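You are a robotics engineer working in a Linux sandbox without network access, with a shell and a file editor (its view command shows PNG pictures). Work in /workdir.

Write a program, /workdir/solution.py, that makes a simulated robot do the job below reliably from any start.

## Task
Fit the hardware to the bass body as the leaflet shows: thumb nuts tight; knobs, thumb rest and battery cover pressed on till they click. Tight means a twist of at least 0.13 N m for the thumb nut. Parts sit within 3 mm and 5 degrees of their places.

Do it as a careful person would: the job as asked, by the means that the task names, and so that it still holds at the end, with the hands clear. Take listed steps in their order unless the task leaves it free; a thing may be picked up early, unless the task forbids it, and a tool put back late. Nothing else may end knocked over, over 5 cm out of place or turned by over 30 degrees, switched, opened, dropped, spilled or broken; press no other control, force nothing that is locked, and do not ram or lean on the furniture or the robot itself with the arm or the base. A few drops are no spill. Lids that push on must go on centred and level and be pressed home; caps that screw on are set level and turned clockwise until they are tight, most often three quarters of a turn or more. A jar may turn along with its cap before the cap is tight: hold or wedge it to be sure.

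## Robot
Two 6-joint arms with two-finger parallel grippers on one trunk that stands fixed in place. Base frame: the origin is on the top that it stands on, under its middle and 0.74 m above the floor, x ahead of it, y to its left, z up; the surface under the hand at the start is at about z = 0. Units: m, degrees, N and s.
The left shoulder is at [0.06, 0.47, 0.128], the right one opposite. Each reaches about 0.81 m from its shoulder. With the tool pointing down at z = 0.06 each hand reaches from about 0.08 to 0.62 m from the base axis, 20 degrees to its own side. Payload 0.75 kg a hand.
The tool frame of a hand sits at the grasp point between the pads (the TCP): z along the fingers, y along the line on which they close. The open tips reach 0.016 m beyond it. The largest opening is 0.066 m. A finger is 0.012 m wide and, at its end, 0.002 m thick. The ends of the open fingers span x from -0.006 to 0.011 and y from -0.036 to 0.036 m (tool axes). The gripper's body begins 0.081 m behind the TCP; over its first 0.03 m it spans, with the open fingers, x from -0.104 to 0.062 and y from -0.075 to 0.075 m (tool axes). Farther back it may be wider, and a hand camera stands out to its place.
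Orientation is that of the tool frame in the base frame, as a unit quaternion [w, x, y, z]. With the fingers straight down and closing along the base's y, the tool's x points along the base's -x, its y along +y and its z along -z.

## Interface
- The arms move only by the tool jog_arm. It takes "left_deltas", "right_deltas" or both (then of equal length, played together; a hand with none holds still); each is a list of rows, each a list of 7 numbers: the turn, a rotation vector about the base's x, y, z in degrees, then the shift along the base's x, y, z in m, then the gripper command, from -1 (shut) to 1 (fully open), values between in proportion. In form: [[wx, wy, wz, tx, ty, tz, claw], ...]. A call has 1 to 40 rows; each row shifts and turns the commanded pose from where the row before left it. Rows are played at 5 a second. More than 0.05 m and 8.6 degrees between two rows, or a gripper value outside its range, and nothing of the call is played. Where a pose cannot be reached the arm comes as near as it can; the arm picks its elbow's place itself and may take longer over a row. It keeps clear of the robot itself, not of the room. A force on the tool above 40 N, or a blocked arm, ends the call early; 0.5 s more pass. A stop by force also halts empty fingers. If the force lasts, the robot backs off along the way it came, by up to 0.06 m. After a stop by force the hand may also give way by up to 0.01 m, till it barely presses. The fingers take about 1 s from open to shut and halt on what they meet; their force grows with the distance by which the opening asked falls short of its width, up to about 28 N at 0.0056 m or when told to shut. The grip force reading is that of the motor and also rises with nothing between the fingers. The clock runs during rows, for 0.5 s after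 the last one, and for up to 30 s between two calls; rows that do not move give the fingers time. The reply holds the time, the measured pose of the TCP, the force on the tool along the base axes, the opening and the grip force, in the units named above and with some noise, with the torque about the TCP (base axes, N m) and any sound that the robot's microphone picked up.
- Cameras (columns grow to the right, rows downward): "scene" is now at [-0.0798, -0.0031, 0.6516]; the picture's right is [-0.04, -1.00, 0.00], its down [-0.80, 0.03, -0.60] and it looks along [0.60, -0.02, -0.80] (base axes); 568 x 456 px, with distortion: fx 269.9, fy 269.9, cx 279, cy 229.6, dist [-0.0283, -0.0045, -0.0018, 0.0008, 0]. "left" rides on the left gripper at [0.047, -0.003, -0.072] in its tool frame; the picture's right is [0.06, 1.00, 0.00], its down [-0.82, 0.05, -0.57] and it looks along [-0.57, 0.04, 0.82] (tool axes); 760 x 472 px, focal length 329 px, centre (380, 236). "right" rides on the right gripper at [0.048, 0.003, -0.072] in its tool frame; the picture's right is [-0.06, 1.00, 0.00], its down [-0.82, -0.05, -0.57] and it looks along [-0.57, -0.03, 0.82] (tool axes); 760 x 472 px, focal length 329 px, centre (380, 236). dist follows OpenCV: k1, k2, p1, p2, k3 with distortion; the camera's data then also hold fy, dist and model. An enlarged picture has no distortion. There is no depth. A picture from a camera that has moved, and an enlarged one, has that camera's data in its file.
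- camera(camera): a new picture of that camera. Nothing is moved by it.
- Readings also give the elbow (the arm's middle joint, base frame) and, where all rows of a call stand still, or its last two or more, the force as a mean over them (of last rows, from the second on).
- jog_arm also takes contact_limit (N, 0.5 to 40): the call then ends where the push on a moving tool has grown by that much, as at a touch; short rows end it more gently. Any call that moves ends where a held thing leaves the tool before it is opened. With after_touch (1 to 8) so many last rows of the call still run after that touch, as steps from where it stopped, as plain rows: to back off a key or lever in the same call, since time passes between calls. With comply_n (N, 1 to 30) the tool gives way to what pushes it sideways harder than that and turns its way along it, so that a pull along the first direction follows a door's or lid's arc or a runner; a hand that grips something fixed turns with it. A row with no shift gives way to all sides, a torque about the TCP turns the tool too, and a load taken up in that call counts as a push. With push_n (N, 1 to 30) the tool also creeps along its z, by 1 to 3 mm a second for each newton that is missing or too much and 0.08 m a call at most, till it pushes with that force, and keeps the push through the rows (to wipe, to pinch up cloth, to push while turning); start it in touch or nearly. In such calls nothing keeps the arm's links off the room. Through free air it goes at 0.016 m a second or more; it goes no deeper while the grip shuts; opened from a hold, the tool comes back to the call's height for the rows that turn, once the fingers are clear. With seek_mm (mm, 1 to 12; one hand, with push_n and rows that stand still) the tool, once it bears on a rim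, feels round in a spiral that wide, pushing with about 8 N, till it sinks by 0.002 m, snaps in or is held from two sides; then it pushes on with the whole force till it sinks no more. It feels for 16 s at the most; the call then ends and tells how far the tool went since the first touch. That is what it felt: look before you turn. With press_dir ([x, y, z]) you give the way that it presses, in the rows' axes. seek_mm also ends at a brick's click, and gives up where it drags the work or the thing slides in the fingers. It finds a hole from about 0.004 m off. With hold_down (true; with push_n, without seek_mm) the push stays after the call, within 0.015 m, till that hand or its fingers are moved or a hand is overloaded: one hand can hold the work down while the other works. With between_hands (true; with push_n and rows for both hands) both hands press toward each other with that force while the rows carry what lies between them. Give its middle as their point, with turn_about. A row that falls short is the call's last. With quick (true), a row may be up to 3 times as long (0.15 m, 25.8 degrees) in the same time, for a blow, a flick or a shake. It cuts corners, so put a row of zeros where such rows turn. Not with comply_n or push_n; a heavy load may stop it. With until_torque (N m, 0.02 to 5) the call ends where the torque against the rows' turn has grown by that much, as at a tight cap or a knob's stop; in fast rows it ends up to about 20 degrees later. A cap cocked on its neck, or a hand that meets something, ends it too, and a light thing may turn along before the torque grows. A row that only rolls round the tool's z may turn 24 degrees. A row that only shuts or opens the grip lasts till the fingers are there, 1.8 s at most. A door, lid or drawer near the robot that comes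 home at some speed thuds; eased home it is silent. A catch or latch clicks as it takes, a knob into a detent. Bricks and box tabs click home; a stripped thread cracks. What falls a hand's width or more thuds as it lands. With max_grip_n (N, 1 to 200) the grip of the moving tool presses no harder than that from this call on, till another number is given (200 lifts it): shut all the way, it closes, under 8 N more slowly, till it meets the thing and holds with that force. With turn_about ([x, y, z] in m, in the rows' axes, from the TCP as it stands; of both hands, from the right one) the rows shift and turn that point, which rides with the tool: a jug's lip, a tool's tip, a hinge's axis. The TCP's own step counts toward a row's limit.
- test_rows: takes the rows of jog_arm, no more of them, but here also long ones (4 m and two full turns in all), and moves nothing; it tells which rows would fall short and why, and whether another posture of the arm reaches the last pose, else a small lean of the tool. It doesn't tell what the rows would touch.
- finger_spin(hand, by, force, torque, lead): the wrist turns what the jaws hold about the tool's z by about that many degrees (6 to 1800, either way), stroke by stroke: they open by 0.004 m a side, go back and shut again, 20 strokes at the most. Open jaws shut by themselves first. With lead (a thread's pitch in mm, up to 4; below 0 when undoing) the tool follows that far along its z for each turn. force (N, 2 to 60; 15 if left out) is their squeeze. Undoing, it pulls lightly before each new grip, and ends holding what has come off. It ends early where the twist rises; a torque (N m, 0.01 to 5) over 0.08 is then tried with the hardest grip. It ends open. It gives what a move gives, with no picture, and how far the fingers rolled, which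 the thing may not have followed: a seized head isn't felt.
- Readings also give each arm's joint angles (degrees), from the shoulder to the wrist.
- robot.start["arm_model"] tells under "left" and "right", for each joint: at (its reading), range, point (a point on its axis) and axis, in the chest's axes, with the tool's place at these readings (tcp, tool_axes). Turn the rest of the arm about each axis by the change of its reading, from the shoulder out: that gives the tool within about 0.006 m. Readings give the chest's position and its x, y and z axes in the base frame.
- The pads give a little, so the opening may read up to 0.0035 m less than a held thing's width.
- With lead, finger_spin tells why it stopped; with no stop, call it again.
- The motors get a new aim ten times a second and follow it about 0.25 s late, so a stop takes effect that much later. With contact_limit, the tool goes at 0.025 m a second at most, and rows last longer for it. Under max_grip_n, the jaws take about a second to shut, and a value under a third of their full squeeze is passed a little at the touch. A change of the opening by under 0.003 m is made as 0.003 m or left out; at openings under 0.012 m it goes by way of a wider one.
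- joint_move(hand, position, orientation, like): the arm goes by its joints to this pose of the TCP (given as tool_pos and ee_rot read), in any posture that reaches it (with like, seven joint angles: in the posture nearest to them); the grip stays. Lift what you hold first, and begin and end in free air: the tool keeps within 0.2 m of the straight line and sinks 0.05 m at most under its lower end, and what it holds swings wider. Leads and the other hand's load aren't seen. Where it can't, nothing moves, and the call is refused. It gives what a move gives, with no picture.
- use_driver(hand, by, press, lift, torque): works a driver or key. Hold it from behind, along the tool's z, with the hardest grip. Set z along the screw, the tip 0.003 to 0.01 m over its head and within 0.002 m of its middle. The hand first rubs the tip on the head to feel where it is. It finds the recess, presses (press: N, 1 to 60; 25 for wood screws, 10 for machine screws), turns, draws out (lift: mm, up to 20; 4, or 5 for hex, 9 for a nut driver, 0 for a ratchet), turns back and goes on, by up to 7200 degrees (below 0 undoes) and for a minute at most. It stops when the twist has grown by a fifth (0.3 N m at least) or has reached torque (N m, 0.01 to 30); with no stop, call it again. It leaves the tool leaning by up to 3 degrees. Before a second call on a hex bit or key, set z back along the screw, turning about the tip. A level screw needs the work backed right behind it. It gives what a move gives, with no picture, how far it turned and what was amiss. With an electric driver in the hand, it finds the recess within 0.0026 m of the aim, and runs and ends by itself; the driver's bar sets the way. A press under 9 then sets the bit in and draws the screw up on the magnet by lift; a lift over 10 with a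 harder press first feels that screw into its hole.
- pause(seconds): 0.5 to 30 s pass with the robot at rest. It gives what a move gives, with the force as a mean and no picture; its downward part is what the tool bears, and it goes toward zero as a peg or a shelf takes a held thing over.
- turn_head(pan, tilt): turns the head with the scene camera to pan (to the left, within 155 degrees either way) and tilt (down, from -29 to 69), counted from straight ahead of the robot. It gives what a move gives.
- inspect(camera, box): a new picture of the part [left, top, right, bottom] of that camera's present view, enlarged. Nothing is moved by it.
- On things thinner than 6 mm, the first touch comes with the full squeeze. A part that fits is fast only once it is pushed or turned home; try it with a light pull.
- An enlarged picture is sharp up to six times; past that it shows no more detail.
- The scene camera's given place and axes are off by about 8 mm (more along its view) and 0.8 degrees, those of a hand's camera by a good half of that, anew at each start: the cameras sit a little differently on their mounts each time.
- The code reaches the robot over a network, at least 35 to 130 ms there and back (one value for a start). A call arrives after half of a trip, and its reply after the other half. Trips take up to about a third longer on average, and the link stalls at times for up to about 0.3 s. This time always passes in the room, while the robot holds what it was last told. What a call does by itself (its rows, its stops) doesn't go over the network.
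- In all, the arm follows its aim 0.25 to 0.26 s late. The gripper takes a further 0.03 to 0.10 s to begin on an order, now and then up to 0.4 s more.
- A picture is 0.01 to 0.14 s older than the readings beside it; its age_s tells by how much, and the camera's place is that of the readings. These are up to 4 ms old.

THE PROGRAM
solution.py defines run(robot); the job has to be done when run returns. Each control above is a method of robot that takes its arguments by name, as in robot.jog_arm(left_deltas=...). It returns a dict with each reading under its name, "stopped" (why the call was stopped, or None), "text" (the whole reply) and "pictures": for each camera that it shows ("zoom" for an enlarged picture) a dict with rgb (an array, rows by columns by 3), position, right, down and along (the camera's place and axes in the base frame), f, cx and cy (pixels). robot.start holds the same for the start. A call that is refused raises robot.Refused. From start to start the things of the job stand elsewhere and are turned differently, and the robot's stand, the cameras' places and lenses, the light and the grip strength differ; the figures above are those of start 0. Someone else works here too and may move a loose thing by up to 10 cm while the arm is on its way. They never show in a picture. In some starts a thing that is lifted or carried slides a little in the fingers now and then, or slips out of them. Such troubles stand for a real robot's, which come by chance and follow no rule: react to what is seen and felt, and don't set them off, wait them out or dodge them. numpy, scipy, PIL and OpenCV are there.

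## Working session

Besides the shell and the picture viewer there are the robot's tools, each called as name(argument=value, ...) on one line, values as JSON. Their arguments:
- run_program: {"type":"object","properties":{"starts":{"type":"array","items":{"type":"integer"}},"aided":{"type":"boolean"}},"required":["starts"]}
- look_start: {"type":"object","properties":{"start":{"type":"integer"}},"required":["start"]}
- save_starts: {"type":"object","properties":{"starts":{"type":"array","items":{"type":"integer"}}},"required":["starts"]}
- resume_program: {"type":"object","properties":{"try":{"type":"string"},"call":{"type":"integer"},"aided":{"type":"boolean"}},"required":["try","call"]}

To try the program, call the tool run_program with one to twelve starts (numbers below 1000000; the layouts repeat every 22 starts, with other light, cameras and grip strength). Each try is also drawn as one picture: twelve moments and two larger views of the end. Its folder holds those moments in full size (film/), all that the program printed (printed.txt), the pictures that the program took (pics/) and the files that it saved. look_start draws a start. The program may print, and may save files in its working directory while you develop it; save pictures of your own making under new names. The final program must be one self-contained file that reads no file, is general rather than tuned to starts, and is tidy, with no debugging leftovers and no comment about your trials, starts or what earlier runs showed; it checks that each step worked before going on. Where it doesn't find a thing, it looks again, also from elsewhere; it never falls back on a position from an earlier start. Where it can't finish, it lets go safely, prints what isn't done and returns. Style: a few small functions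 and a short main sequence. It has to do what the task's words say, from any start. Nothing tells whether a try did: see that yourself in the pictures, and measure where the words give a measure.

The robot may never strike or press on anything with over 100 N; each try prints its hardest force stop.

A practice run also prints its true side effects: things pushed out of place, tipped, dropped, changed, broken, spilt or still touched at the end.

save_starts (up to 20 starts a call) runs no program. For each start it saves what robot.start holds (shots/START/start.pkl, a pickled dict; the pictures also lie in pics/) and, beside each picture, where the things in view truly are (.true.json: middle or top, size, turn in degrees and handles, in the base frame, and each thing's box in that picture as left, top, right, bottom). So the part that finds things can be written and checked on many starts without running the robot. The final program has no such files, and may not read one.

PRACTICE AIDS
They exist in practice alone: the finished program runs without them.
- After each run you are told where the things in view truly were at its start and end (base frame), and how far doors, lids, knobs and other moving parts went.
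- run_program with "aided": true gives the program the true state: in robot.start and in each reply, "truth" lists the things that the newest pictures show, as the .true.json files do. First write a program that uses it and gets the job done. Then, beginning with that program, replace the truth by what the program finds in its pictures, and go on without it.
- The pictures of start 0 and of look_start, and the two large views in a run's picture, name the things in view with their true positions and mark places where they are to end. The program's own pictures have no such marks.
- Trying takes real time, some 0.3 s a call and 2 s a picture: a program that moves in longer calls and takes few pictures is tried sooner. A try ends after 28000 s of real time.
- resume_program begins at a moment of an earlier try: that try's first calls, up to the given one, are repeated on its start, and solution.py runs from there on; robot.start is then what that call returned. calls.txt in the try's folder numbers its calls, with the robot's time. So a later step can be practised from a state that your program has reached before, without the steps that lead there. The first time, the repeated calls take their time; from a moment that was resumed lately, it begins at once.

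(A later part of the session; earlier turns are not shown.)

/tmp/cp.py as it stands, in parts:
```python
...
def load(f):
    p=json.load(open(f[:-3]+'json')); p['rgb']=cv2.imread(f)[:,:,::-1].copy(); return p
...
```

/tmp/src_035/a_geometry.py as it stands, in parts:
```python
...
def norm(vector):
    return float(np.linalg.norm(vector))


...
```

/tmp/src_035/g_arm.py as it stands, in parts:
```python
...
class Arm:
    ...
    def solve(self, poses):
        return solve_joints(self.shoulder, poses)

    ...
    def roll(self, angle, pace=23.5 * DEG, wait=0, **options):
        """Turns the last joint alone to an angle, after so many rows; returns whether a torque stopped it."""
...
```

```bash
cd /workdir; for s in 102 118; do echo == $s; grep -v "stops so far': 1}$" runs/036_start$s/log.txt | awk '/LEG thumb nut/{n++} n>=3' | grep -E "LEG|body|stroke|after|regrip|lifted|grip|roll|TROUBLE|tighten| > " | cut -c1-140 | head -150 | tail -${T:-150}; done | head -190
```

```text
== 102
166 353s LEG thumb nut left 20.20 0.00 fit (286.0 -14.3 40.0 0.3°) (254.1 114.5 48.0 -140.3°) 0.00
174 374s   grip 20.00 20.20 31.00 [ 0.02  0.12 -0.19] [0.67 0.65 1.33]
177 382s   body 237 [-0.11 -0.01 -0.17] [ 0.06 -0.68  0.52]
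182 390s   body 216 [-0.    0.09 -0.07] [ 0.21 -0.05  0.16]
184 392s   body 198 [-0.02 -0.01  0.12] [-0.16 -0.03  0.43]
186 394s   stroke 5.98 20.00 [0.17, 0.01, -0.04] 159.78 False (255.2 113.8 74.2 -40.5°)
189 397s   body 183 [-0.11  0.05  0.06] [0.19 0.27 0.26]
192 401s   body 257 [-0.05  0.02 -0.12] [-0.22  0.13  0.33]
196 409s   grip 20.00 [-0.01 -0.07 -0.01] [-0.8  -0.53  1.06]
196 409s   roll -160.00 160.00 0.07
198 411s   stroke 5.78 20.00 [0.04, -0.02, 0.01] 159.48 False (255.1 113.8 76.3 -40.7°)
199 411s   body 112 [-0.16  0.09  0.12] [-0.06  0.02  0.29]
199 411s   after [-0.8   0.59  0.66]
200 416s   regrip [0. 0. 0.] [-0.98 -0.61  0.73]
202 423s   stroke 4.90 20.00 [0.09, 0.06, 0.02] 158.98 False (254.3 114.5 75.5 -40.3°)
203 423s   body 106 [-0.18  0.07  0.02] [0.23 0.12 0.34]
203 423s   after [ 0.12 -0.1   0.54]
204 427s   regrip [0. 0. 0.] [0.32 0.24 0.46]
206 433s   stroke 4.01 19.20 [0.01, 0.07, 0.03] 158.78 False (254.3 114.6 75.1 -40.1°)
207 433s   body 117 [-0.1   0.04  0.05] [-0.02  0.13  0.45]
207 433s   after [ 0.02 -0.07  0.23]
208 437s   regrip [0. 0. 0.] [ 0.21 -0.18 -0.17]
210 443s   stroke 3.13 19.40 [0.03, -0.08, -0.02] 159.30 False (254.0 114.6 74.8 -40.6°)
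211 443s   body 113 [-0.04  0.02 -0.05] [-0.27  0.02  0.4 ]
211 443s   after [ 0.12 -0.12 -0.34]
212 447s   regrip [0. 0. 0.] [-0.41  0.26 -0.63]
214 453s   stroke 2.24 19.70 [0.01, -0.09, 0.0] 159.19 False (254.4 114.4 74.4 -40.6°)
215 453s   body 95 [-0.01 -0.    0.04] [0.1  0.   0.41]
215 453s   after [-0.17  0.06 -0.78]
216 457s   regrip [0. 0. 0.] [-0.28  0.16 -1.17]
218 462s   stroke 1.36 20.00 [0.17, 0.06, -0.03] 159.26 False (254.4 114.3 74.2 -40.6°)
219 462s   body 113 [-0.11  0.14 -0.14] [-0.23 -0.22  0.26]
219 462s   after [-0.22  0.12 -1.41]
220 467s   regrip [0. 0. 0.] [ 0.17  0.3  -1.75]
222 478s   stroke 0.47 20.00 [0.0, -0.11, 0.05] 159.77 False (254.5 114.5 73.5 -41.1°)
223 478s   body 106 [-0.16  0.13  0.09] [0.29 0.19 0.15]
223 478s   after [-0.14  0.06 -0.95]
224 483s   regrip [0. 0. 0.] [-0.14 -0.06 -1.25]
226 490s    > jog_arm stopped in row 17 (left hand): the torque grew by the amount asked 
226 490s   stroke 0.13 18.90 [0.01, 0.03, -0.15] -34.94 True (254.3 114.6 73.4 153.4°)
229 493s   body 449 [-0.06 -0.    0.05] [ 0.1  -0.17  0.23]
232 496s   body 249 [-0.06  0.04 -0.04] [-0.07  0.12  0.09]
238 509s   grip 19.20 [ 0.24 -0.59  0.12] [ 0.35 -0.3   0.92]
247 521s   tighten True 9 [0.0, 0.16, 0.15, 0.16, 0.2, 0.16, 0.16, 0.22, 0.25] 19.20
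250 524s   body 230 [-0.05  0.    0.01] [ 0.15 -0.12 -0.05]
251 524s LEG thumb nut right 20.20 0.00 fit (490.8 -311.4 0.0 -0.1°) (112.5 90.2 48.0 69.6°) 0.17
259 543s   grip 18.90 20.20 30.70 [0.38 0.04 0.24] [ 0.52  0.26 -0.18]
262 551s   body 172 [ 0.12 -0.06  0.06] [-0.19  0.86  0.68]
267 559s   body 98 [0.12 0.09 0.33] [-0.87 -0.23  0.56]
274 574s   body 98 [0.19 0.05 0.02] [0.07 0.04 0.51]
276 577s   stroke 5.81 19.20 [-0.2, -0.03, -0.01] 158.80 False (110.9 89.6 76.3 109.1°)
279 580s   body 255 [ 0.07 -0.05 -0.  ] [ 0.3  -0.3   1.17]
282 584s   body 185 [ 0.1  -0.19  0.07] [ 0.5  -0.09  0.79]
286 591s   grip 18.90 [-0.19 -0.36  0.06] [ 0.48 -1.18 -0.53]
286 591s   roll -100.00 160.00 0.40
288 593s   stroke 5.61 19.20 [-0.05, -0.05, 0.03] 158.94 False (111.2 89.8 77.3 108.8°)
289 593s   body 149 [ 0.06 -0.08 -0.03] [-0.5   0.88  0.89]
289 593s   after [ 0.13 -0.08 -0.03]
290 597s   regrip [0. 0. 0.] [-0.16 -0.53 -1.08]
292 602s   stroke 4.90 19.20 [0.22, -0.03, -0.03] 159.32 False (110.7 88.8 77.8 108.5°)
293 602s   body 147 [ 0.03 -0.03  0.21] [-0.33 -0.25  0.93]
293 602s   after [ 0.07 -0.08 -1.04]
294 606s   regrip [0. 0. 0.] [-0.54 -0.9  -2.2 ]
296 610s   stroke 4.18 19.20 [-0.09, -0.06, 0.05] 158.71 False (110.2 89.0 77.7 109.0°)
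297 610s   body 126 [ 0.02 -0.07  0.02] [-0.29  0.03  0.89]
297 610s   after [ 0.24 -0.27 -1.84]
298 614s   regrip [0. 0. 0.] [-0.57 -0.33 -0.21]
300 619s   stroke 3.46 19.20 [-0.11, 0.07, 0.01] 159.40 False (109.3 87.5 75.3 108.4°)
301 619s   body 127 [ 0.09 -0.04  0.26] [-0.67 -0.98  0.93]
301 619s   after [ 0.16 -0.78  0.02]
302 623s   regrip [0. 0. 0.] [-0.61 -2.08  0.74]
304 627s   stroke 2.74 19.20 [0.21, 0.03, 0.01] 159.23 False (108.1 86.3 75.8 108.8°)
305 627s   body 145 [ 0.04 -0.07  0.48] [-0.53 -0.    1.25]
305 627s   after [ 0.35 -1.29 -1.01]
306 631s   regrip [0. 0. 0.] [-0.5  -2.07  1.98]
308 636s   stroke 2.03 19.20 [0.08, 0.01, 0.01] 159.02 False (107.2 85.1 72.1 109.0°)
309 636s   body 119 [ 0.05 -0.02  0.07] [-0.8  -1.04  0.74]
309 636s   after [ 0.37 -1.43  1.66]
310 640s   regrip [0. 0. 0.] [-1.89 -1.96  1.31]
312 646s   stroke 1.31 19.20 [0.17, 0.08, 0.01] 159.24 False (105.3 84.0 76.7 108.9°)
313 646s   body 139 [ 0.08 -0.1   0.51] [-0.87 -0.08  1.17]
313 646s   after [ 0.81 -2.25 -3.29]
314 650s   regrip [0. 0. 0.] [-2.1  -2.93 -2.24]
315 651s   regrip [0. 0. 0.] [-1.5  -1.98  0.99]
317 661s   stroke 0.59 19.20 [0.21, 0.01, 0.02] 159.12 False (104.0 79.2 71.2 109.1°)
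318 661s   body 27 [ 0.77 -0.44  0.78] [-0.52 -1.22  0.45]
318 661s   after [ 0.67 -1.82  0.95]
319 665s   regrip [0. 0. 0.] [-1.25 -4.4  -1.96]
320 667s   regrip [0. 0. 0.] [-1.12 -1.21  3.43]
322 675s    > jog_arm stopped in row 26 (right hand): the torque grew by the amount asked 
322 675s   stroke 0.02 19.20 [0.27, -0.09, -0.17] 105.13 True (101.5 75.4 68.8 163.4°)
325 678s   body 187 [ 0.06 -0.09  0.39] [-1.46 -1.14  0.97]
328 683s   body 155 [ 0.16 -0.08  0.01] [-0.03 -0.04  0.84]
333 694s   grip 19.70 [ 0.41  0.08 -0.12] [-0.25 -0.2   0.88]
344 708s   tighten True 11 [0.0, 0.15, 0.07, 0.05, -0.02, -0.03, 0.07, 0.2, 0.19, 0.16, 0.24] 18.90
347 711s   body 80 [ 0.09 -0.05  0.05] [0.1  0.15 0.85]
348 711s LEG thumb nut right 20.20 0.00 fit (360.8 -446.9 0.0 -0.0°) (130.1 37.1 45.0 -17.2°) 0.53
354 725s   grip 19.70 20.20 30.90 [ 0.03 -0.01 -0.26] [0.16 0.02 0.43]
357 733s   body 291 [ 0.06 -0.09 -0.05] [ 0.08 -0.13  0.95]
361 739s   body 156 [ 0.03 -0.03  0.06] [-0.45  0.38  0.89]
368 754s   body 150 [ 0.07 -0.08  0.06] [ 0.08 -0.27  0.93]
370 755s   stroke 6.13 19.20 [-0.08, -0.05, 0.05] 129.11 False (129.0 37.5 72.0 136.3°)
373 758s   body 329 [ 0.03 -0.02 -0.1 ] [ 0.25 -0.68  0.65]
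376 763s   body 375 [ 0.05 -0.1   0.02] [0.18 0.15 0.88]
379 769s   grip 19.70 [-0.25  0.24  0.03] [ 0.28 -0.35 -0.51]
379 769s   roll 20.00 140.00 0.35
381 771s   stroke 5.87 20.00 [0.27, -0.2, 0.01] 137.52 False (130.5 36.5 75.5 126.2°)
382 771s   body 228 [ 0.03 -0.11  0.05] [-0.19  0.1   0.85]
382 771s   after [-0.58 -0.03 -1.1 ]
383 774s   regrip [0. 0. 0.] [-1.36  0.29  6.6 ]
384 775s   regrip [0. 0. 0.] [-0.6   1.23  5.59]
386 779s   stroke 5.55 19.20 [0.27, -0.09, 0.04] 138.14 False (127.5 36.5 76.9 125.9°)
387 779s   body 231 [0.02 0.05 0.53] [-0.8  -0.78  0.43]
387 779s   after [ 1.57 -2.55 -2.72]
388 782s   regrip [0. 0. 0.] [-0.85 -3.18  2.47]
390 785s   stroke 5.23 19.40 [-0.04, -0.1, 0.08] 137.33 False (129.5 30.9 75.0 126.5°)
391 785s   body 256 [ 0.02 -0.05  0.37] [-0.99 -0.73  0.87]
391 785s   after [-1.63  1.12 -1.07]
392 788s   regrip [0. 0. 0.] [-0.98 -3.42  1.26]
393 790s   regrip [0. 0. 0.] [-0.53 -0.98  0.76]
395 793s   stroke 4.91 19.20 [0.14, -0.07, 0.0] 137.73 False (127.3 31.1 79.3 126.3°)
396 793s   body 224 [ 0.02 -0.    0.39] [-0.3  -0.58  0.51]
396 793s   after [ 0.25 -0.94 -5.94]
397 797s   regrip [0. 0. 0.] [-0.52 -2.29 -0.93]
399 800s   stroke 4.59 19.40 [-0.02, -0.09, 0.03] 137.42 False (127.9 27.0 77.0 126.5°)
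400 800s   body 269 [ 0.01 -0.01  0.58] [-0.79 -0.53  0.56]
400 800s   after [-1.26  0.82 -3.85]
401 803s   regrip [0. 0. 0.] [-1.17 -3.79 -1.83]
402 804s   regrip [0. 0. 0.] [-0.67 -1.36  0.39]
404 808s   stroke 4.27 19.40 [-0.18, -0.08, 0.04] 137.02 False (126.3 23.6 74.2 126.8°)
405 808s   body 0 [-0.  0. -0.] [ 0. -0. -0.]
407 809s   body 238 [ 0.05 -0.01  0.78] [-1.07 -1.23  0.69]
407 809s   after [-0.88  0.22 -1.23]
408 812s   regrip [0. 0. 0.] [-1.53 -3.68 -0.41]
409 814s   regrip [0. 0. 0.] [-1.13 -1.29 -0.71]
411 817s   stroke 3.95 19.40 [-0.08, -0.03, 0.04] 137.44 False (125.0 22.1 77.1 126.6°)
412 817s   body 240 [0.03 0.12 0.48] [-0.8  -0.43  0.31]
412 817s   after [-0.45 -0.11 -4.47]
413 820s   regrip [0. 0. 0.] [-0.87 -3.1  -0.82]
415 823s   stroke 3.63 19.40 [-0.07, -0.1, 0.02] 137.20 False (125.0 18.1 74.2 126.8°)
416 823s   body 242 [ 0.08 -0.14  0.6 ] [-0.82 -1.25  0.95]
416 823s   after [-1.41  0.69 -2.02]
417 826s   regrip [0. 0. 0.] [-0.98 -4.68 -1.23]
418 828s   regrip [0. 0. 0.] [-0.5  -2.27 -0.43]
420 831s   stroke 3.32 19.40 [-0.06, -0.05, 0.09] 137.12 False (123.4 15.5 74.5 127.1°)
421 831s   body 0 [ 0.  0. -0.] [ 0. -0. -0.]
423 832s   body 209 [ 0.02 -0.05  0.64] [-0.77 -1.2   0.88]
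423 832s   after [-0.61  0.03 -2.43]
424 835s   regrip [0. 0. 0.] [-1.62 -3.08  0.28]
426 838s   stroke 3.00 19.40 [-0.21, -0.14, 0.04] 136.86 False (124.0 12.6 72.9 127.1°)
== 118
343 720s LEG thumb nut right 20.20 0.00 fit (373.9 -489.2 0.0 -0.2°) (416.6 -86.6 45.0 27.0°) 0.00
348 730s   grip 19.50 20.20 26.00 [ 0.23  0.02 -0.02] [-0.72  0.81  0.05]
351 737s   body 163 [0.11 0.09 0.03] [-0.07 -0.4   0.86]
356 745s   body 139 [ 0.08 -0.01 -0.08] [0.14 0.24 0.53]
359 750s   body 125 [0.   0.24 0.1 ] [ 0.19 -0.46  1.14]
361 752s   stroke 5.81 19.50 [0.17, 0.07, 0.04] 159.71 False (416.3 -87.2 73.0 66.2°)
364 756s   body 107 [ 0.02  0.01 -0.05] [-0.41  0.26  0.51]
367 760s   body 70 [0.14 0.02 0.02] [0.11 0.08 0.45]
371 768s   grip 19.30 [-0.18  0.02  0.49] [-0.87  0.96  2.79]
371 768s   roll -160.00 160.00 0.18
373 770s   stroke 5.60 19.50 [0.2, -0.14, -0.02] 159.92 False (416.1 -88.0 70.9 65.4°)
374 770s   body 75 [ 0.02  0.01 -0.02] [-0.01 -0.23  0.48]
374 770s   after [0.43 0.9  3.1 ]
375 776s   regrip [0. 0. 0.] [0.9  1.63 0.68]
377 781s   stroke 4.72 19.30 [0.12, -0.02, 0.02] 158.93 False (415.8 -88.8 72.5 66.3°)
378 781s   body 72 [-0.04 -0.04  0.15] [-0.36 -0.78  0.24]
378 781s   after [0.57 1.35 0.64]
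379 786s   regrip [0. 0. 0.] [-1.01  0.47 -2.62]
381 790s   stroke 3.83 19.30 [0.09, 0.12, 0.03] 159.59 False (416.8 -87.3 74.0 65.6°)
382 790s   body 74 [ 0.13 -0.05 -0.07] [0.65 0.49 0.5 ]
382 790s   after [ 0.13  0.03 -1.72]
383 796s   regrip [0. 0. 0.] [ 0.    0.02 -2.15]
385 801s   stroke 2.95 19.30 [0.1, -0.05, 0.03] 159.18 False (416.5 -87.1 73.4 66.0°)
386 801s   body 82 [ 0.02 -0.02  0.09] [-0.4   0.01  0.4 ]
386 801s   after [ 0.08  0.17 -1.99]
387 806s   regrip [0. 0. 0.] [-0.83 -0.51 -3.06]
389 811s   stroke 2.06 19.30 [-0.15, 0.04, -0.01] 159.17 False (416.9 -86.3 71.5 66.0°)
390 811s   body 76 [0.05 0.04 0.04] [ 0.07 -0.11  0.59]
390 811s   after [-0.15 -0.61 -0.97]
391 816s   regrip [0. 0. 0.] [-0.46 -0.28 -2.18]
393 821s   stroke 1.18 19.50 [0.1, -0.16, 0.01] 159.44 False (416.5 -87.4 70.6 65.7°)
394 821s   body 79 [-0.05 -0.04 -0.05] [0.08 0.11 0.18]
394 821s   after [ 0.25  0.52 -0.67]
395 826s   regrip [0. 0. 0.] [ 0.54  1.15 -1.53]
397 836s   stroke 0.29 19.30 [0.2, -0.11, 0.0] 159.81 False (416.3 -87.7 70.2 65.4°)
398 836s   body 74 [ 0.07  0.02 -0.14] [0.07 0.55 0.39]
398 836s   after [ 0.37  0.85 -0.44]
399 841s   regrip [0. 0. 0.] [ 0.78  0.67 -0.22]
```

```bash
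cd /workdir; python3 - <<'E'
import pickle
L=pickle.load(open('runs/036_start102/log.pkl','rb'))
for i in list(range(302,321))+list(range(397,418)):
    n,k,q=L[i-1]
    if n!='jog_arm': continue
    r=k['right_deltas']; import numpy as np; r=np.array(r)
    ex={a:b for a,b in q.items() if a not in ('text','pictures','truth','time','stopped','chest position','chest axes','head pan, tilt') and not a.startswith(('left_','right_')) and 'joints allow' not in a}
    print(i,len(r),np.round(r[:,:3].sum(0),1),np.round(r[:,3:6].sum(0)*1000,1),round(r[-1,6],2),'|',np.round(np.array(q['right_tool_pos'])*1000,1),q['right_contact_force'],q['right_joint angles'],ex)
E
grep -n "class Relief" -A95 src/h_plan.py | cut -d- -f2- | cut -c1-170; grep -n "HAND_POINTS" src/*.py | head
```

```text
302 15 [ 23.2 -10.2 258.2] [0. 0. 0.] -0.12 | [109.   84.8  79. ] [1.7, 9.9, 1.9] [83.0, 46.3, 0.0, 46.5, 5.4, 87.6, -98.8] {}
303 5 [ 0. -0. -0.] [-0.4 -1.2  0.4] -1.0 | [109.5  83.4  78.8] [1.5, 13.0, 3.9] [82.9, 45.9, 0.0, 47.2, 5.5, 87.2, -99.4] {}
304 12 [ -23.2   10.2 -258.1] [0. 0. 0.] -1.0 | [106.9  82.2  80.2] [-2.6, -12.0, -4.2] [83.2, 46.0, 0.0, 46.8, 5.5, 88.0, 159.2] {}
306 15 [ 23.2 -10.2 258. ] [0. 0. 0.] -0.12 | [107.8  83.   77.2] [0.0, 2.4, -1.7] [83.1, 46.0, 0.0, 47.3, 5.5, 87.2, -98.9] {}
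307 5 [ 0.1 -0.1 -0. ] [-0.3 -1.2  1.2] -1.0 | [108.9  82.   76.7] [0.4, 3.1, -1.3] [83.0, 45.9, 0.0, 47.7, 5.4, 87.1, -99.1] {}
308 12 [ -22.8   10.8 -257.8] [0. 0. 0.] -1.0 | [106.   81.2  76.5] [-1.3, -4.0, -2.7] [83.2, 45.7, 0.0, 48.0, 5.6, 87.2, 159.0] {}
310 15 [ 22.8 -10.8 257.8] [0. 0. 0.] -0.12 | [108.3  81.6  76.8] [0.6, 5.6, -0.9] [83.1, 45.7, 0.0, 48.0, 5.4, 86.9, -99.0] {}
311 5 [ 0.2 -0.  -0. ] [-1.1 -1.2  0.8] -1.0 | [109.   80.6  77. ] [1.9, 13.7, 0.6] [83.0, 45.4, 0.0, 48.6, 5.3, 86.7, -99.2] {}
312 12 [ -22.8   11.6 -257.9] [0. 0. 0.] -1.0 | [104.1  80.   81.2] [-3.1, -10.8, -9.5] [83.4, 44.9, 0.0, 48.7, 5.7, 87.0, 159.2] {}
314 15 [ 22.8 -11.6 258. ] [0. 0. 0.] -0.12 | [107.   80.6  80. ] [0.3, 4.5, -0.1] [83.2, 44.9, 0.0, 48.9, 5.2, 86.5, -98.4] {}
315 5 [-0.   0.1  0. ] [-1.3 -1.8 -1.3] -0.12 | [106.4  79.7  76.8] [2.1, 11.9, 0.8] [83.2, 44.8, 0.0, 49.6, 5.4, 86.0, -99.0] {}
316 5 [ 0.1 -0.  -0. ] [-0.9 -1.2  0.6] -1.0 | [106.4  78.3  75.7] [1.5, 13.1, -0.2] [83.2, 44.5, 0.0, 50.4, 5.4, 85.6, -99.0] {}
317 32 [ -23.1   11.9 -257.7] [0. 0. 0.] -1.0 | [102.7  75.2  75.7] [-3.1, -13.7, -7.5] [83.5, 44.2, 0.0, 51.0, 5.7, 85.9, 159.1] {}
319 15 [ 23.1 -11.9 257.8] [0. 0. 0.] -0.12 | [104.7  77.8  78.5] [1.7, 9.9, 0.6] [83.4, 44.1, 0.0, 50.6, 5.4, 85.7, -98.6] {}
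320 5 [ 0. -0. -0.] [-0.7 -2.6 -1.2] -0.12 | [104.5  74.7  73.1] [1.2, 13.0, 0.5] [83.4, 43.8, 0.0, 52.2, 5.4, 84.9, -99.1] {}
397 9 [ 12.   -8.  116.8] [0. 0. 0.] -0.12 | [125.8  28.8  78.2] [0.6, 11.0, -0.4] [80.7, 32.6, 0.0, 71.3, 4.6, 76.3, 22.5] {}
398 5 [-0.   0.1  0. ] [-0.3 -1.4 -0.6] -1.0 | [126.2  28.6  78.3] [2.4, 11.5, 0.0] [80.7, 32.4, 0.0, 71.5, 4.6, 76.1, 22.2] {}
399 6 [ -12.2    8.  -116.9] [0. 0. 0.] -1.0 | [125.4  23.8  81.6] [-1.5, -7.4, -5.3] [79.6, 32.4, 0.0, 71.0, 7.3, 78.3, 137.4] {}
401 8 [ 12.2  -7.9 116.5] [0. 0. 0.] -0.12 | [125.5  27.9  78.8] [1.4, 10.7, 0.7] [80.7, 32.4, 0.0, 71.4, 4.7, 76.4, 23.0] {}
402 5 [0.  0.1 0. ] [-0.7 -2.3 -1.1] -0.12 | [125.   25.5  76.6] [2.2, 10.3, 0.5] [80.7, 32.0, 0.0, 72.6, 4.8, 75.6, 22.7] {}
403 5 [-0.  0.  0.] [-0.4 -0.8  0.2] -1.0 | [124.8  25.4  76.7] [1.7, 11.8, 0.5] [80.7, 31.9, 0.0, 72.7, 4.7, 75.4, 22.7] {}
404 5 [ -12.3    7.9 -116.4] [0. 0. 0.] -1.0 | [123.8  20.6  78.9] [0.2, -3.2, 0.1] [79.6, 31.9, 0.0, 72.4, 7.5, 77.5, 137.0] {}
408 8 [ 12.3  -7.9 116.6] [0. 0. 0.] -0.12 | [124.6  24.   77.2] [2.0, 7.4, -1.8] [80.7, 31.7, 0.0, 72.8, 4.8, 75.7, 23.1] {}
409 5 [ 0.1 -0.   0. ] [-0.9 -2.2 -0.2] -0.12 | [124.2  21.7  77.5] [2.2, 9.6, 0.1] [80.7, 31.0, 0.0, 74.0, 4.8, 75.0, 22.5] {}
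410 5 [-0.1  0.  -0. ] [-0.7 -0.8 -0.4] -1.0 | [123.4  21.7  77.7] [2.0, 9.0, 0.6] [80.8, 31.0, 0.0, 74.1, 4.8, 74.9, 22.5] {}
411 5 [ -12.3    7.9 -116.6] [0. 0. 0.] -1.0 | [122.5  19.   81.8] [-1.0, -5.1, -5.1] [79.8, 31.1, 0.0, 73.3, 7.4, 76.9, 137.4] {}
413 8 [ 12.3  -7.9 116.5] [0. 0. 0.] -0.12 | [123.1  21.6  77.4] [1.7, 10.3, -0.2] [80.7, 31.0, 0.0, 74.1, 5.1, 75.0, 23.0] {}
414 5 [-0.1 -0.1 -0. ] [-0.5 -1.9 -0.5] -1.0 | [123.   19.9  76.2] [1.4, 10.3, -0.3] [80.8, 30.8, 0.0, 74.7, 4.7, 74.6, 22.6] {}
415 5 [ -12.     7.7 -116.5] [0. 0. 0.] -1.0 | [122.4  15.   78.8] [0.1, -7.5, -1.7] [79.8, 30.9, 0.0, 74.2, 7.3, 76.8, 137.2] {}
417 8 [ 12.   -7.7 116.3] [0. 0. 0.] -0.12 | [122.2  19.9  77.2] [1.4, 9.3, -0.8] [80.9, 30.8, 0.0, 74.4, 4.8, 75.1, 23.4] {}
28:class Relief:
    """All that the arms must keep clear of: a map of heights, and the tall things that stand around it."""
    CORNER, CELL, SHAPE = np.array([-400.0, -900.0]), 1.5, (1200, 900)

    def __init__(self, table, leaflet, body, parts):
        self.table, self.leaflet, self.height = table, leaflet, np.zeros(self.SHAPE, np.float32)
        self.lay(loop(2000, 400, 0, 0, 0, table[1] + 195), 2)
        rim = carry(body, np.insert(BODY_RIM, 2, -1, axis=1))
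        for side in zip(rim, np.roll(rim, 1, 0)):
            self.add(np.array(side), 3)
        self.lay(rim, BODY_TOP)
        for mouth, depth in POCKETS + [NECK_POCKET, (BODY_SLOPE, 1)]:
            self.lay(carry(body, mouth), BODY_TOP - depth, lower=True)
        for stud in STUDS:
            self.add(carry(body, stud), 1)
        for solid in ROBOT_FEET:
            self.add(solid, 5)
        for part in parts:
            for solid in part.kind.shape.solids:
                self.add(carry(part.pose, solid), 3 if part.place is None else 0.3)

    def lay(self, points, height, lower=False):
        mask = np.zeros(self.SHAPE, np.uint8)
        paint(mask, points, self.CORNER, self.CELL, 1)
        self.height[(mask > 0) & ((self.height > height) | (not lower))] = height

    def add(self, solid, margin):
        plan = solid[:, None, :2] + margin * circle(2, 0)[:, :2]
        hull = cv2.convexHull(plan.reshape(-1, 2).astype(np.float32))[:, 0]
        low = np.clip(np.floor((hull.min(0) - self.CORNER) / self.CELL).astype(int), 0, None)
        high = np.ceil((hull.max(0) - self.CORNER) / self.CELL).astype(int) + 1
        window = self.height[low[1]:high[1], low[0]:high[0]]
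        mask = np.zeros(window.shape, np.uint8)
        if mask.size:
            paint(mask, hull, self.CORNER + low * self.CELL, self.CELL, 1)
            np.maximum(window, mask * np.float32(solid[:, 2].max()), out=window)

    def under(self, points):
        cells = np.rint((points[..., :2] - self.CORNER) / self.CELL).astype(int)
        return self.height[np.clip(cells[..., 1], 0, self.SHAPE[0] - 1), np.clip(cells[..., 0], 0, self.SHAPE[1] - 1)]

    def above(self, points):
        """The least height of some points over the map."""
        return (points[..., 2] - self.under(points)).min(-1)

    def room(self, points):
        """How near some points may still come to the robot's mast, the walls and the leaflet."""
        x, y, z = np.moveaxis(points, -1, 0)
        back, side, _ = np.moveaxis(carry(inverse(self.leaflet), points), -1, 0)
        mast = np.hypot(np.maximum(x - 20, 0), np.maximum(np.abs(y) - 20, 0)) - 27
        leaflet = np.maximum.reduce([z / 2 - 0.87 * back, np.abs(side) - 212, z - 262]) - 10
        return np.minimum.reduce([mast, leaflet, y - self.table[0] - 15, self.table[2] - x - 15]).min(-1)

    def clear_by(self, points):
        """The lesser of height and room; room has a margin in it already, so it counts double."""
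        return np.minimum(self.above(points), 2 * self.room(points))

    def clearance(self, arm, joints, load):
        """How clear of everything the arm's links, its hand, and the points of a load are."""
        tool = forward(arm.shoulder, joints)[0]
        hand = carry(tool, HAND_POINTS)
        rail = hand[..., :len(RAIL_POINTS), :]
        off_shoulder = (np.linalg.norm(rail[..., :2] - arm.shoulder[:2], axis=-1)
                        - np.interp(rail[..., 2], (130, 230, 270), (111, 80, 0)))
        points = np.concatenate([hand - 6 * UP, link_points(arm, joints), carry(tool, load)], -2)
        return np.minimum(off_shoulder.min(-1), self.clear_by(points))

    def cramp(self, arm, tools):
        """A cost for tool poses that leave the arm little room to come and go."""
        links = self.room(link_points(arm, arm.solve(backed_off(tools, 45))))
        room = np.minimum(links + 15, self.room(carry(tools, HAND_POINTS)))
        return np.where(links > 2, np.maximum(40 - room, 0) / 30, np.inf)

    def lack_of_grain(self, tools):
        """A cost for tool poses from which the hand's camera sees little of the body's bare top."""
        patches = carry(tools, SEEN_POINTS)[..., None, :] + lattice((-9, 9), (-9, 9), (0, 0), pitch=18)
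        return 15 * np.maximum(0.1 - (self.under(patches) == BODY_TOP).all(-1).mean(-1), 0)


@dataclass(eq=False)
class Grasp:
    tool: np.ndarray  # in the part's frame
    width: float
    opening: float  # of the fingers on their way to the part and from it
    cost: float = 0.0


@dataclass
class Leg:
    """One carrying of a part by one arm, either to its place or to a spot from which it is taken again."""
    cost: float
    arm: Arm
    grasp: Grasp
    start: np.ndarray
    goal: np.ndarray
    purpose: str  # "fit", "relay", "turn", "topple" or "fetch"
src/h_plan.py:6:HAND_POINTS = np.vstack([RAIL_POINTS,
src/h_plan.py:88:        hand = carry(tool, HAND_POINTS)
src/h_plan.py:98:        room = np.minimum(links + 15, self.room(carry(tools, HAND_POINTS)))
src/k_fitting.py:147:    blocked = rolls[bench.relief(part).clear_by(carry(forward(arm.shoulder, joints)[0], HAND_POINTS)) < 6]
src/k_fitting.py:227:    costs = 3.0 * (relief.clear_by(carry(ahead, HAND_POINTS)).min(1) < 6) + relief.lack_of_grain(tools)
```

```bash
cd /workdir; python3 - <<'E'
import pickle,numpy as np,glob,collections
L=pickle.load(open('runs/036_start102/log.pkl','rb'))
print(L[321][2]['text'][-900:]); print()
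C=collections.Counter()
for d in glob.glob('runs/036_start*'):
    for n,k,q in pickle.load(open(d+'/log.pkl','rb')):
        for a,b in q.items():
            if a not in ('text','pictures','truth','time','stopped','chest position','chest axes','head pan, tilt') and not a.startswith(('left_','right_')) and 'joints allow' not in a: 
                import re; C[(n,re.sub(r'[\d.]+','#',a),re.sub(r'[\d.]+','#',str(b))[:200])]+=1
for k,v in C.most_common(30): print(v,k)
E
grep -E " > " runs/036_start102/log.txt | head -20 | cut -c1-250; cat src/m_main.py
```

```text
1, 0.4679, 0.2937]
left_ee_rot: [0.018, -0.005, 1.0, -0.016]
left_contact_force: [-0.1, -0.6, 0.2]
left_ft_torque: [0.01, -0.01, -0.02]
left_grip_width: 0.0321
left_gripper_force: 0.1
left_joint angles: [-1.1, -22.7, 0.0, 100.1, 1.9, 100.7, -0.2]
left_elbow: [-0.001, 0.469, 0.4279]
right_tool_pos: [0.1001, 0.0715, 0.0732]
right_ee_rot: [-0.047, 0.191, 0.98, -0.014]
right_contact_force: [-0.5, -5.6, -4.6]
right_ft_torque: [0.27, -0.09, -0.17]
right_grip_width: 0.0192
right_gripper_force: 31.2
right_joint angles: [83.7, 43.2, 0.0, 53.4, 5.6, 84.6, 105.1]
right_elbow: [0.087, -0.2231, 0.306]
right joints allow a turn about the tool's z of: [70.0, -280.0]
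chest position: [0.0, -0.0, 0.1281]
chest axes: [[1.0, 0.0, 0.0], [0.0, 1.0, 0.0], [0.0, 0.0, 1.0]]
head pan, tilt: [-0.1, 57.9]
stopped in row 26 (right hand): the torque grew by the amount asked; the commanded pose is now the measured one

1303 ('camera', 'taken', '')
598 ('inspect', '# times; it has an f, cx and cy of its own', '')
100 ('jog_arm', 'stops so far', '#, the hardest at # N')
82 ('jog_arm', 'stops so far', '#')
55 ('pause', 'stops so far', '#')
55 ('joint_move', 'stops so far', '#')
34 ('jog_arm', 'stopped in row # (right hand)', 'the torque grew by the amount asked; the commanded pose is now the measured one')
13 ('jog_arm', 'stopped in row # (left hand)', 'the torque grew by the amount asked; the commanded pose is now the measured one')
6 ('jog_arm', 'stopped in row # (right hand)', 'the held thing left the tool; the commanded pose is now the measured one')
2 ('jog_arm', 'stopped in row # (left hand)', 'the held thing left the tool; the commanded pose is now the measured one')
2 ('pause', 'stops so far', '#, the hardest at # N')
2 ('joint_move', 'stops so far', '#, the hardest at # N')
1 ('jog_arm', 'stopped in row # (left hand)', 'the arm was blocked (hand on something outside); the commanded pose is now the measured one')
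1 ('jog_arm', 'stopped in row # (left hand)', 'the force on the tool passed its limit at # N (the readings are from after the stop); the commanded pose is now the measured one')
226 490s    > jog_arm stopped in row 17 (left hand): the torque grew by the amount asked 
322 675s    > jog_arm stopped in row 26 (right hand): the torque grew by the amount asked 
506 958s    > jog_arm stopped in row 6 (right hand): the torque grew by the amount asked 
602 1146s    > jog_arm stopped in row 5 (right hand): the torque grew by the amount asked 


# ---------------------------------------------------------------- the job

ATTEMPTS = 24
FIXINGS = {"lay": lay_home, "screw": screw_tight, "click": click_home}


def lies_at(part, seat):
    """Whether a part stands in or on its place."""
    kind = part.kind
    miss = min((gap(part.pose @ turned, seat) for turned in kind.turns), key=lambda miss: norm(miss[:3]))
    return (norm(miss[3:5]) < 2.5 and miss[5] < kind.entered and norm(miss[:2]) < 6 * DEG
            and (abs(miss[2]) < 4 * DEG or not kind.ways))


def next_part(bench, kind, place):
    """The loose part of a kind that is to go to a place next."""
    loose = [part for part in bench.parts if part.kind is kind and part.place is None]
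    if loose and bench.last_seen is None:
        return min(loose, key=lambda part: norm(gap(part.pose, bench.body @ place)[3:]))
    part = locate(bench, kind, place)
    if part is not None and part.place is None and lies_at(part, bench.body @ seat_of(bench, kind, place)):
        part.place = place
    return part


def holds(arm):
    return arm.held is not None and arm.opening > 2.5


def put_back(bench, arm):
    """Sets what the hand still holds back where it lay, or else down where the hand is, and lets go."""
    arm.call("pause", seconds=1)
    with suppress(Trouble):
        if holds(arm):
            arm.glide(within_reach(arm, raised(arm.tool, 20)), 4)
            set_down(bench, arm, arm.held.pose, arm.opening + 10)
    with suppress(Trouble):
        if holds(arm):
            arm.push(3, 25)
    if arm.held is not None:
        bench.lose(arm.held, carry(arm.tool, TIPS))
    let_go(arm, arm.opening + 10 * (arm.claw == 0))


def clear_away(bench):
    """Empties the working hand and parks it."""
    arm = bench.working
    if arm is not None:
        with suppress(Trouble):
            put_back(bench, arm)
        arm.held = None
        withdraw(bench, arm)


def recover(bench):
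    """After a step that failed: notes where it did, clears the hand away and takes stock."""
    if bench.working is not None:
        bench.working.mishaps.append(bench.working.tool)
    clear_away(bench)
    if bench.body_in_doubt:
        with suppress(Trouble):
            look_again(bench)


def withdraw(bench, arm):
    """Parks the hand and gives it a fresh command there; rises first where no way is clear."""
    for _ in range(3):
        with suppress(Trouble):
            bench.park()
            arm.jump(parking_pose(arm))
            return
        with suppress(Trouble):
            arm.glide(within_reach(arm, raised(arm.tool, 50)))


def advance(bench, part, place):
    """Carries a loose part one leg nearer to its place."""
    kind = part.kind
    leg = Planner(bench.relief(part), bench.arms, part).next_leg(bench.body @ seat_of(bench, kind, place))
    if leg is None:
        bench.lose(part, part.pose[:3, 3])
        raise Trouble(f"no hand can take the {kind.name}")
    note("LEG", kind.name, leg.arm.hand, leg.grasp.width, lean_of(leg.goal @ leg.grasp.tool) / DEG, leg.purpose, leg.start, leg.goal, leg.cost)
    take(bench, part, leg)
    if leg.purpose == "fit":
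        put_in(bench, part, leg, place)
    else:
        set_down(bench, leg.arm, leg.goal, leg.grasp.opening, leg.purpose == "topple")
    if leg.purpose in ("turn", "topple", "fetch"):
        bench.lose(part, carry(part.pose, kind.middle))


def fill(bench, kind, place):
    """Fits a part to one place, by as many legs and attempts as it takes; returns whether that is done."""
    checkpoint(bench, sum(part.place is not None for part in bench.parts))
    part = None
    bench.forget_clicks()
    for arm in bench.arms:
        arm.mishaps = []
    for _ in range(ATTEMPTS):
        try:
            if part not in bench.parts:
                part = next_part(bench, kind, place)
            if part is None:
                return False
            if part.place is None:
                advance(bench, part, place)
            if part.place is not None:
                FIXINGS[kind.fixing](bench, part, place)
                return True
        except Trouble as trouble:
            print(f"Trying again with the {kind.name}: {trouble}")
            note("TROUBLE", kind.name, trouble)
            recover(bench)
    return False


def run(robot):
    bench = Bench(robot)
    steps = [(kind, place) for kind in KINDS for place in kind.places]
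    try:
        view = survey(bench)
        calibrate(bench)
        list_parts(bench, view)
        while steps and fill(bench, *steps[0]):
            steps.pop(0)
    except (Trouble, OutOfTime) as trouble:
        print(f"Stopped: {trouble}")
    bench.deadline = np.inf
    clear_away(bench)
    print("Not fitted: " + ", ".join(kind.name for kind, _ in steps) if steps else "All parts are fitted.")
```

```bash
cd /workdir; cat > /tmp/wob.py <<'E'
import pickle,numpy as np,glob,sys
from scipy.spatial.transform import Rotation as R
def zax(q,h): return R.from_quat(np.roll(q[h+'_ee_rot'],-1)).as_matrix()[:,2]
for d in sorted(glob.glob('runs/%s_start*'%sys.argv[1])):
    L=pickle.load(open(d+'/log.pkl','rb')); print('==',d); last={}; acc=[]; 
    def flush():
        global acc
        if acc:
            a=np.array([x[2] for x in acc]); p=acc[0][3]; mv=np.array([x[4] for x in acc])
            print('   %d %s n=%d at'%(acc[0][0],acc[0][1],len(acc)),np.round(p[:2]),'c-a',np.round(np.median(a,0),2),'c-meas',np.round(np.median([x[5] for x in acc],0),2),'move',np.round(np.median(mv,0),1), 'roll',round(acc[0][6]))
        acc=[]
    prev=None
    for i,(n,k,q) in enumerate(L,1):
        if 'left_ee_rot' not in q: continue
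        for h in('left','right'):
            if n=='jog_arm' and h+'_deltas' in k and prev is not None:
                r=np.array(k[h+'_deltas']); w=r[:,:3].sum(0)
                if np.abs(r[:,3:6]).max()==0 and np.linalg.norm(w)>80 and r[-1,6]>-0.5 and not q.get('stopped'):
                    a=w/np.linalg.norm(w); th=np.radians(np.linalg.norm(w)); s=np.sign(a[2]); a=a*-s
                    dz=zax(q,h)-zax(prev,h); th*=s
                    M=np.array([[np.cos(th)-1,-np.sin(th)],[np.sin(th),np.cos(th)-1]])
                    e=np.degrees(np.linalg.solve(M,dz[:2]))
                    if acc and (acc[0][1]!=h or np.linalg.norm(acc[0][3]-np.array(q[h+'_tool_pos'])*1000)>50): flush()
                    acc.append((i,h,e,np.array(q[h+'_tool_pos'])*1000,(np.array(q[h+'_tool_pos'])-prev[h+'_tool_pos'])*1000,np.degrees(a-zax(prev,h))[:2]+e,np.degrees(th)))
        if q.get('stopped'): flush(); print('  stop',i,q['stopped'][:60])
        if n=='joint_move': flush(); print('  jump',i,k['hand']) if i>30 else 0
        prev=q
    flush()
E
python3 /tmp/wob.py 036 | awk '!(/jump/ && $2>610)' | head -190
```

```text
== runs/036_start102
  jump 137 right
  jump 142 left
  jump 143 right
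   200 left n=7 at [253. 115.] c-a [-0.06 -0.05] c-meas [ 0.6  -1.16] move [ 0.  -0.1  0.3] roll 319
  stop 226 stopped in row 17 (left hand): the torque grew by the amount
   290 right n=8 at [110.  86.] c-a [-0.21 -0.09] c-meas [0.24 2.22] move [ 0.9  0.7 -0.3] roll 259
  stop 322 stopped in row 26 (right hand): the torque grew by the amoun
   383 right n=12 at [129.  32.] c-a [-1.13 -1.21] c-meas [0.23 2.69] move [ 0.7  2.9 -3.6] roll 118
  stop 506 stopped in row 6 (right hand): the torque grew by the amount
   575 right n=7 at [ 157. -131.] c-a [-4.18 -0.8 ] c-meas [-0.73  1.5 ] move [ 0.6 -2.4  0.7] roll 316
  stop 602 stopped in row 5 (right hand): the torque grew by the amount
== runs/036_start103
   208 right n=7 at [358.  11.] c-a [-0.05 -0.15] c-meas [0.75 1.49] move [ 0.   0.1 -0.5] roll 319
  stop 234 stopped in row 3 (right hand): the torque grew by the amount
   316 left n=7 at [380. 151.] c-a [-0.44  0.16] c-meas [ 0.83 -0.68] move [ 0.1 -0.2  0.6] roll 320
  stop 344 stopped in row 9 (left hand): the torque grew by the amount 
   435 left n=7 at [338. 140.] c-a [0.06 0.07] c-meas [ 1.15 -1.15] move [-0.1 -0.1  0.2] roll 319
  stop 461 stopped in row 16 (left hand): the torque grew by the amount
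   544 left n=7 at [221. 161.] c-a [ 0.17 -0.3 ] c-meas [ 0.71 -1.42] move [-0.5  0.   0.2] roll 320
  stop 570 stopped in row 6 (left hand): the torque grew by the amount 
  jump 597 left
== runs/036_start118
   203 right n=7 at [ 289. -124.] c-a [ 0.06 -0.13] c-meas [0.79 1.51] move [ 0.1 -0.2  0.1] roll 320
  stop 229 stopped in row 11 (right hand): the torque grew by the amoun
   289 right n=7 at [ 430. -135.] c-a [-0.12 -0.09] c-meas [1.12 1.24] move [ 0.2 -0.4  0. ] roll 319
  stop 315 stopped in row 6 (right hand): the torque grew by the amount
   375 right n=7 at [415. -92.] c-a [ 0.24 -0.24] c-meas [0.72 0.78] move [0.1 0.  1.1] roll 320
  stop 401 stopped in row 4 (right hand): the torque grew by the amount
  stop 467 stopped in row 10 (left hand): the force on the tool passed 
  jump 481 left
   540 left n=7 at [420.  29.] c-a [0.13 0.21] c-meas [ 1.36 -1.6 ] move [ 0.4 -0.5  0.8] roll 319
  stop 567 stopped in row 7 (left hand): the torque grew by the amount 
  jump 596 left
== runs/036_start34
  jump 79 left
  jump 84 left
  jump 85 right
  jump 106 left
   244 left n=7 at [274.  82.] c-a [ 0.15 -0.07] c-meas [ 0.62 -1.08] move [-0.3  0.  -0.1] roll 319
  stop 270 stopped in row 16 (left hand): the torque grew by the amount
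   333 right n=8 at [132.  78.] c-a [-0.3  -0.12] c-meas [0.23 2.99] move [ 1.   0.9 -1. ] roll 249
  stop 378 stopped in row 26 (right hand): the torque grew by the amoun
   446 right n=2 at [138.  30.] c-a [-1.13 -0.83] c-meas [0.45 1.89] move [ -4.7   0.1 -10. ] roll 227
  stop 455 stopped in row 7 (right hand): the held thing left the tool;
  jump 460 right
   474 right n=7 at [147.  26.] c-a [-0.06 -0.03] c-meas [0.24 1.81] move [0.1 0.1 0.4] roll 230
  stop 500 stopped in row 15 (right hand): the torque grew by the amoun
   566 right n=7 at [160. -89.] c-a [-0.07 -0.22] c-meas [0.41 1.29] move [0.1 0.  0.4] roll 319
  stop 592 stopped in row 11 (right hand): the torque grew by the amoun
== runs/036_start58
  stop 121 stopped in row 8 (right hand): the held thing left the tool;
  jump 126 right
   205 left n=7 at [252. 113.] c-a [ 0.57 -0.55] c-meas [ 0.87 -1.5 ] move [-0.2  0.4 -0.1] roll 319
  stop 231 stopped in row 12 (left hand): the torque grew by the amount
  stop 259 stopped in row 7 (right hand): the held thing left the tool;
  jump 264 right
  jump 269 left
  jump 270 right
   345 right n=8 at [110.  87.] c-a [-0.1   0.07] c-meas [0.2  1.94] move [ 1.  -0.4  2. ] roll 260
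  stop 375 stopped in row 30 (right hand): the torque grew by the amoun
   440 right n=9 at [132.  44.] c-a [-0.14 -0.01] c-meas [0.28 1.93] move [0.4 0.3 0. ] roll 239
  stop 474 stopped in row 18 (right hand): the torque grew by the amoun
   547 right n=7 at [152. -72.] c-a [-0.58  0.5 ] c-meas [0.6  1.84] move [-0.3 -0.1 -1.7] roll 319
  stop 574 stopped in row 4 (right hand): the torque grew by the amount
  jump 599 right
== runs/036_start77
  stop 161 stopped in row 5 (right hand): the held thing left the tool;
  jump 166 right
   191 right n=7 at [307. -66.] c-a [0.13 0.01] c-meas [0.81 1.55] move [0.3 0.3 0.3] roll 319
  stop 217 stopped in row 13 (right hand): the torque grew by the amoun
   280 right n=7 at [450. -69.] c-a [0.29 0.42] c-meas [1.07 1.5 ] move [0.9 0.4 3.4] roll 319
  stop 306 stopped in row 4 (right hand): the torque grew by the amount
  stop 352 stopped in row 7 (right hand): the held thing left the tool;
  jump 357 right
  jump 362 left
  jump 363 right
   417 right n=7 at [428. -31.] c-a [ 0.14 -0.07] c-meas [0.89 1.03] move [0.  0.2 1.3] roll 319
  stop 455 stopped in row 9 (right hand): the torque grew by the amount
  jump 545 left
   560 left n=7 at [431.  86.] c-a [-0.05 -0.03] c-meas [ 1.07 -1.23] move [0.  0.1 0.6] roll 319
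  stop 586 stopped in row 5 (left hand): the torque grew by the amount 
== runs/036_start80
   190 left n=7 at [252. 115.] c-a [-0.09  0.11] c-meas [ 0.65 -1.07] move [ 0.1 -0.1  0.3] roll 320
  stop 216 stopped in row 15 (left hand): the torque grew by the amount
   279 right n=8 at [115.  92.] c-a [-0.05 -0.05] c-meas [0.32 2.5 ] move [ 0.5  0.2 -1.9] roll 259
  stop 313 stopped in row 27 (right hand): the torque grew by the amoun
   382 right n=3 at [127.  47.] c-a [-0.85 -0.  ] c-meas [0.65 2.08] move [ 1.6 -0.4 -8.8] roll 238
  stop 393 stopped in row 9 (right hand): the held thing left the tool;
  jump 398 right
   414 right n=6 at [133.  42.] c-a [-0.05  0.03] c-meas [0.29 1.81] move [-0.2 -0.2  0.5] roll 239
  stop 436 stopped in row 10 (right hand): the torque grew by the amoun
   514 right n=7 at [153. -72.] c-a [0.13 0.22] c-meas [0.48 1.44] move [ 0.3 -0.1  0.3] roll 319
  stop 540 stopped in row 16 (right hand): the torque grew by the amoun
  jump 574 right
== runs/036_start85
   261 right n=7 at [ 307. -164.] c-a [0.37 0.41] c-meas [1.   1.15] move [-0.1 -0.6  0.4] roll 320
  stop 287 stopped in row 12 (right hand): the torque grew by the amoun
   340 right n=7 at [ 450. -166.] c-a [-0.71  0.6 ] c-meas [1.37 2.01] move [ 1.3  1.1 -0.2] roll 319
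  stop 371 stopped in row 15 (right hand): the torque grew by the amoun
   445 right n=7 at [ 424. -135.] c-a [0.76 1.5 ] c-meas [1.59 2.05] move [1.2 0.8 0.4] roll 320
  stop 472 stopped in row 4 (right hand): the torque grew by the amount
  jump 549 right
   565 right n=6 at [428. -31.] c-a [-0.54 -0.03] c-meas [1.3  2.13] move [-0.   1.7  0.8] roll 319
  stop 595 stopped in row 31 (right hand): the torque grew by the amoun
== runs/036_start86
   186 left n=7 at [278.  93.] c-a [-0.02 -0.2 ] c-meas [ 0.56 -1.4 ] move [0.  0.3 0.1] roll 320
  stop 212 stopped in row 15 (left hand): the torque grew by the amount
   270 left n=6 at [136. 104.] c-a [-0.02 -0.09] c-meas [ 0.3  -1.28] move [-0.3  0.3  0.2] roll 320
  stop 292 stopped in row 38 (left hand): the torque grew by the amount
   349 right n=9 at [152.  59.] c-a [-0.2   0.33] c-meas [0.16 1.42] move [0.1 0.2 0.7] roll 249
  stop 384 stopped in row 6 (right hand): the torque grew by the amount
   440 right n=10 at [142. -58.] c-a [-0.3   0.08] c-meas [0.16 1.47] move [-0.   0.1  0.2] roll 209
  stop 478 stopped in row 14 (right hand): the torque grew by the amoun
  jump 512 right
== runs/036_start92
   172 right n=7 at [ 314. -101.] c-a [-0.13 -0.07] c-meas [0.63 1.34] move [0.  0.5 0.4] roll 320
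  stop 198 stopped in row 13 (right hand): the torque grew by the amoun
   255 right n=7 at [ 457. -108.] c-a [0.27 0.12] c-meas [1.01 1.18] move [ 0.1 -0.2  1.4] roll 319
  stop 281 stopped in row 8 (right hand): the torque grew by the amount
   336 right n=7 at [439. -62.] c-a [0.03 0.8 ] c-meas [1.79 2.09] move [ 0.4  0.  -1.8] roll 319
  stop 368 stopped in row 6 (right hand): the torque grew by the amount
  stop 413 stopped in row 11 (left hand): the held thing left the tool;
  jump 418 left
  jump 423 left
  jump 424 right
  stop 471 stopped in row 5 (left hand): the held thing left the tool; 
  jump 476 left
   539 left n=6 at [441.  43.] c-a [-0.25  0.16] c-meas [ 0.93 -1.1 ] move [-0.6 -0.2  0.5] roll 319
  stop 602 stopped in row 16 (left hand): the arm was blocked (hand on 
  jump 607 left
== runs/036_start96
  jump 110 right
  jump 117 right
   191 right n=7 at [ 289. -125.] c-a [0.23 0.21] c-meas [0.78 0.99] move [ 0.1 -0.7  0.1] roll 319
  stop 217 stopped in row 12 (right hand): the torque grew by the amoun
   269 right n=7 at [ 431. -134.] c-a [0.1  0.37] c-meas [1.4 1.5] move [0.2 0.3 0.7] roll 319
  stop 295 stopped in row 6 (right hand): the torque grew by the amount
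   357 right n=7 at [413. -97.] c-a [ 0.74 -0.09] c-meas [0.85 0.85] move [ 0.7 -0.5  0.5] roll 320
  stop 384 stopped in row 4 (right hand): the torque grew by the amount
   470 left n=7 at [420.  17.] c-a [0.36 0.37] c-meas [ 1.83 -1.62] move [ 0.2 -1.   3.1] roll 320
  stop 501 stopped in row 11 (left hand): the torque grew by the amount
  jump 525 left
== runs/036_start99
   166 right n=7 at [304. -72.] c-a [0.11 0.  ] c-meas [0.75 1.31] move [ 0.  -0.1  0.2] roll 319
  stop 192 stopped in row 14 (right hand): the torque grew by the amoun
   257 right n=7 at [448. -75.] c-a [0.25 0.35] c-meas [0.94 1.24] move [ 0.6 -0.1  1.2] roll 320
  stop 284 stopped in row 9 (right hand): the torque grew by the amount
   382 right n=7 at [427. -35.] c-a [-0.07  0.92] c-meas [1.42 2.38] move [0.7 1.1 3.1] roll 319
  stop 414 stopped in row 3 (right hand): the torque grew by the amount
   496 left n=7 at [428.  77.] c-a [-0.18  0.15] c-meas [ 0.99 -1.2 ] move [0.2 0.2 0.1] roll 320
  stop 522 stopped in row 15 (left hand): the torque grew by the amount
  jump 552 left
```

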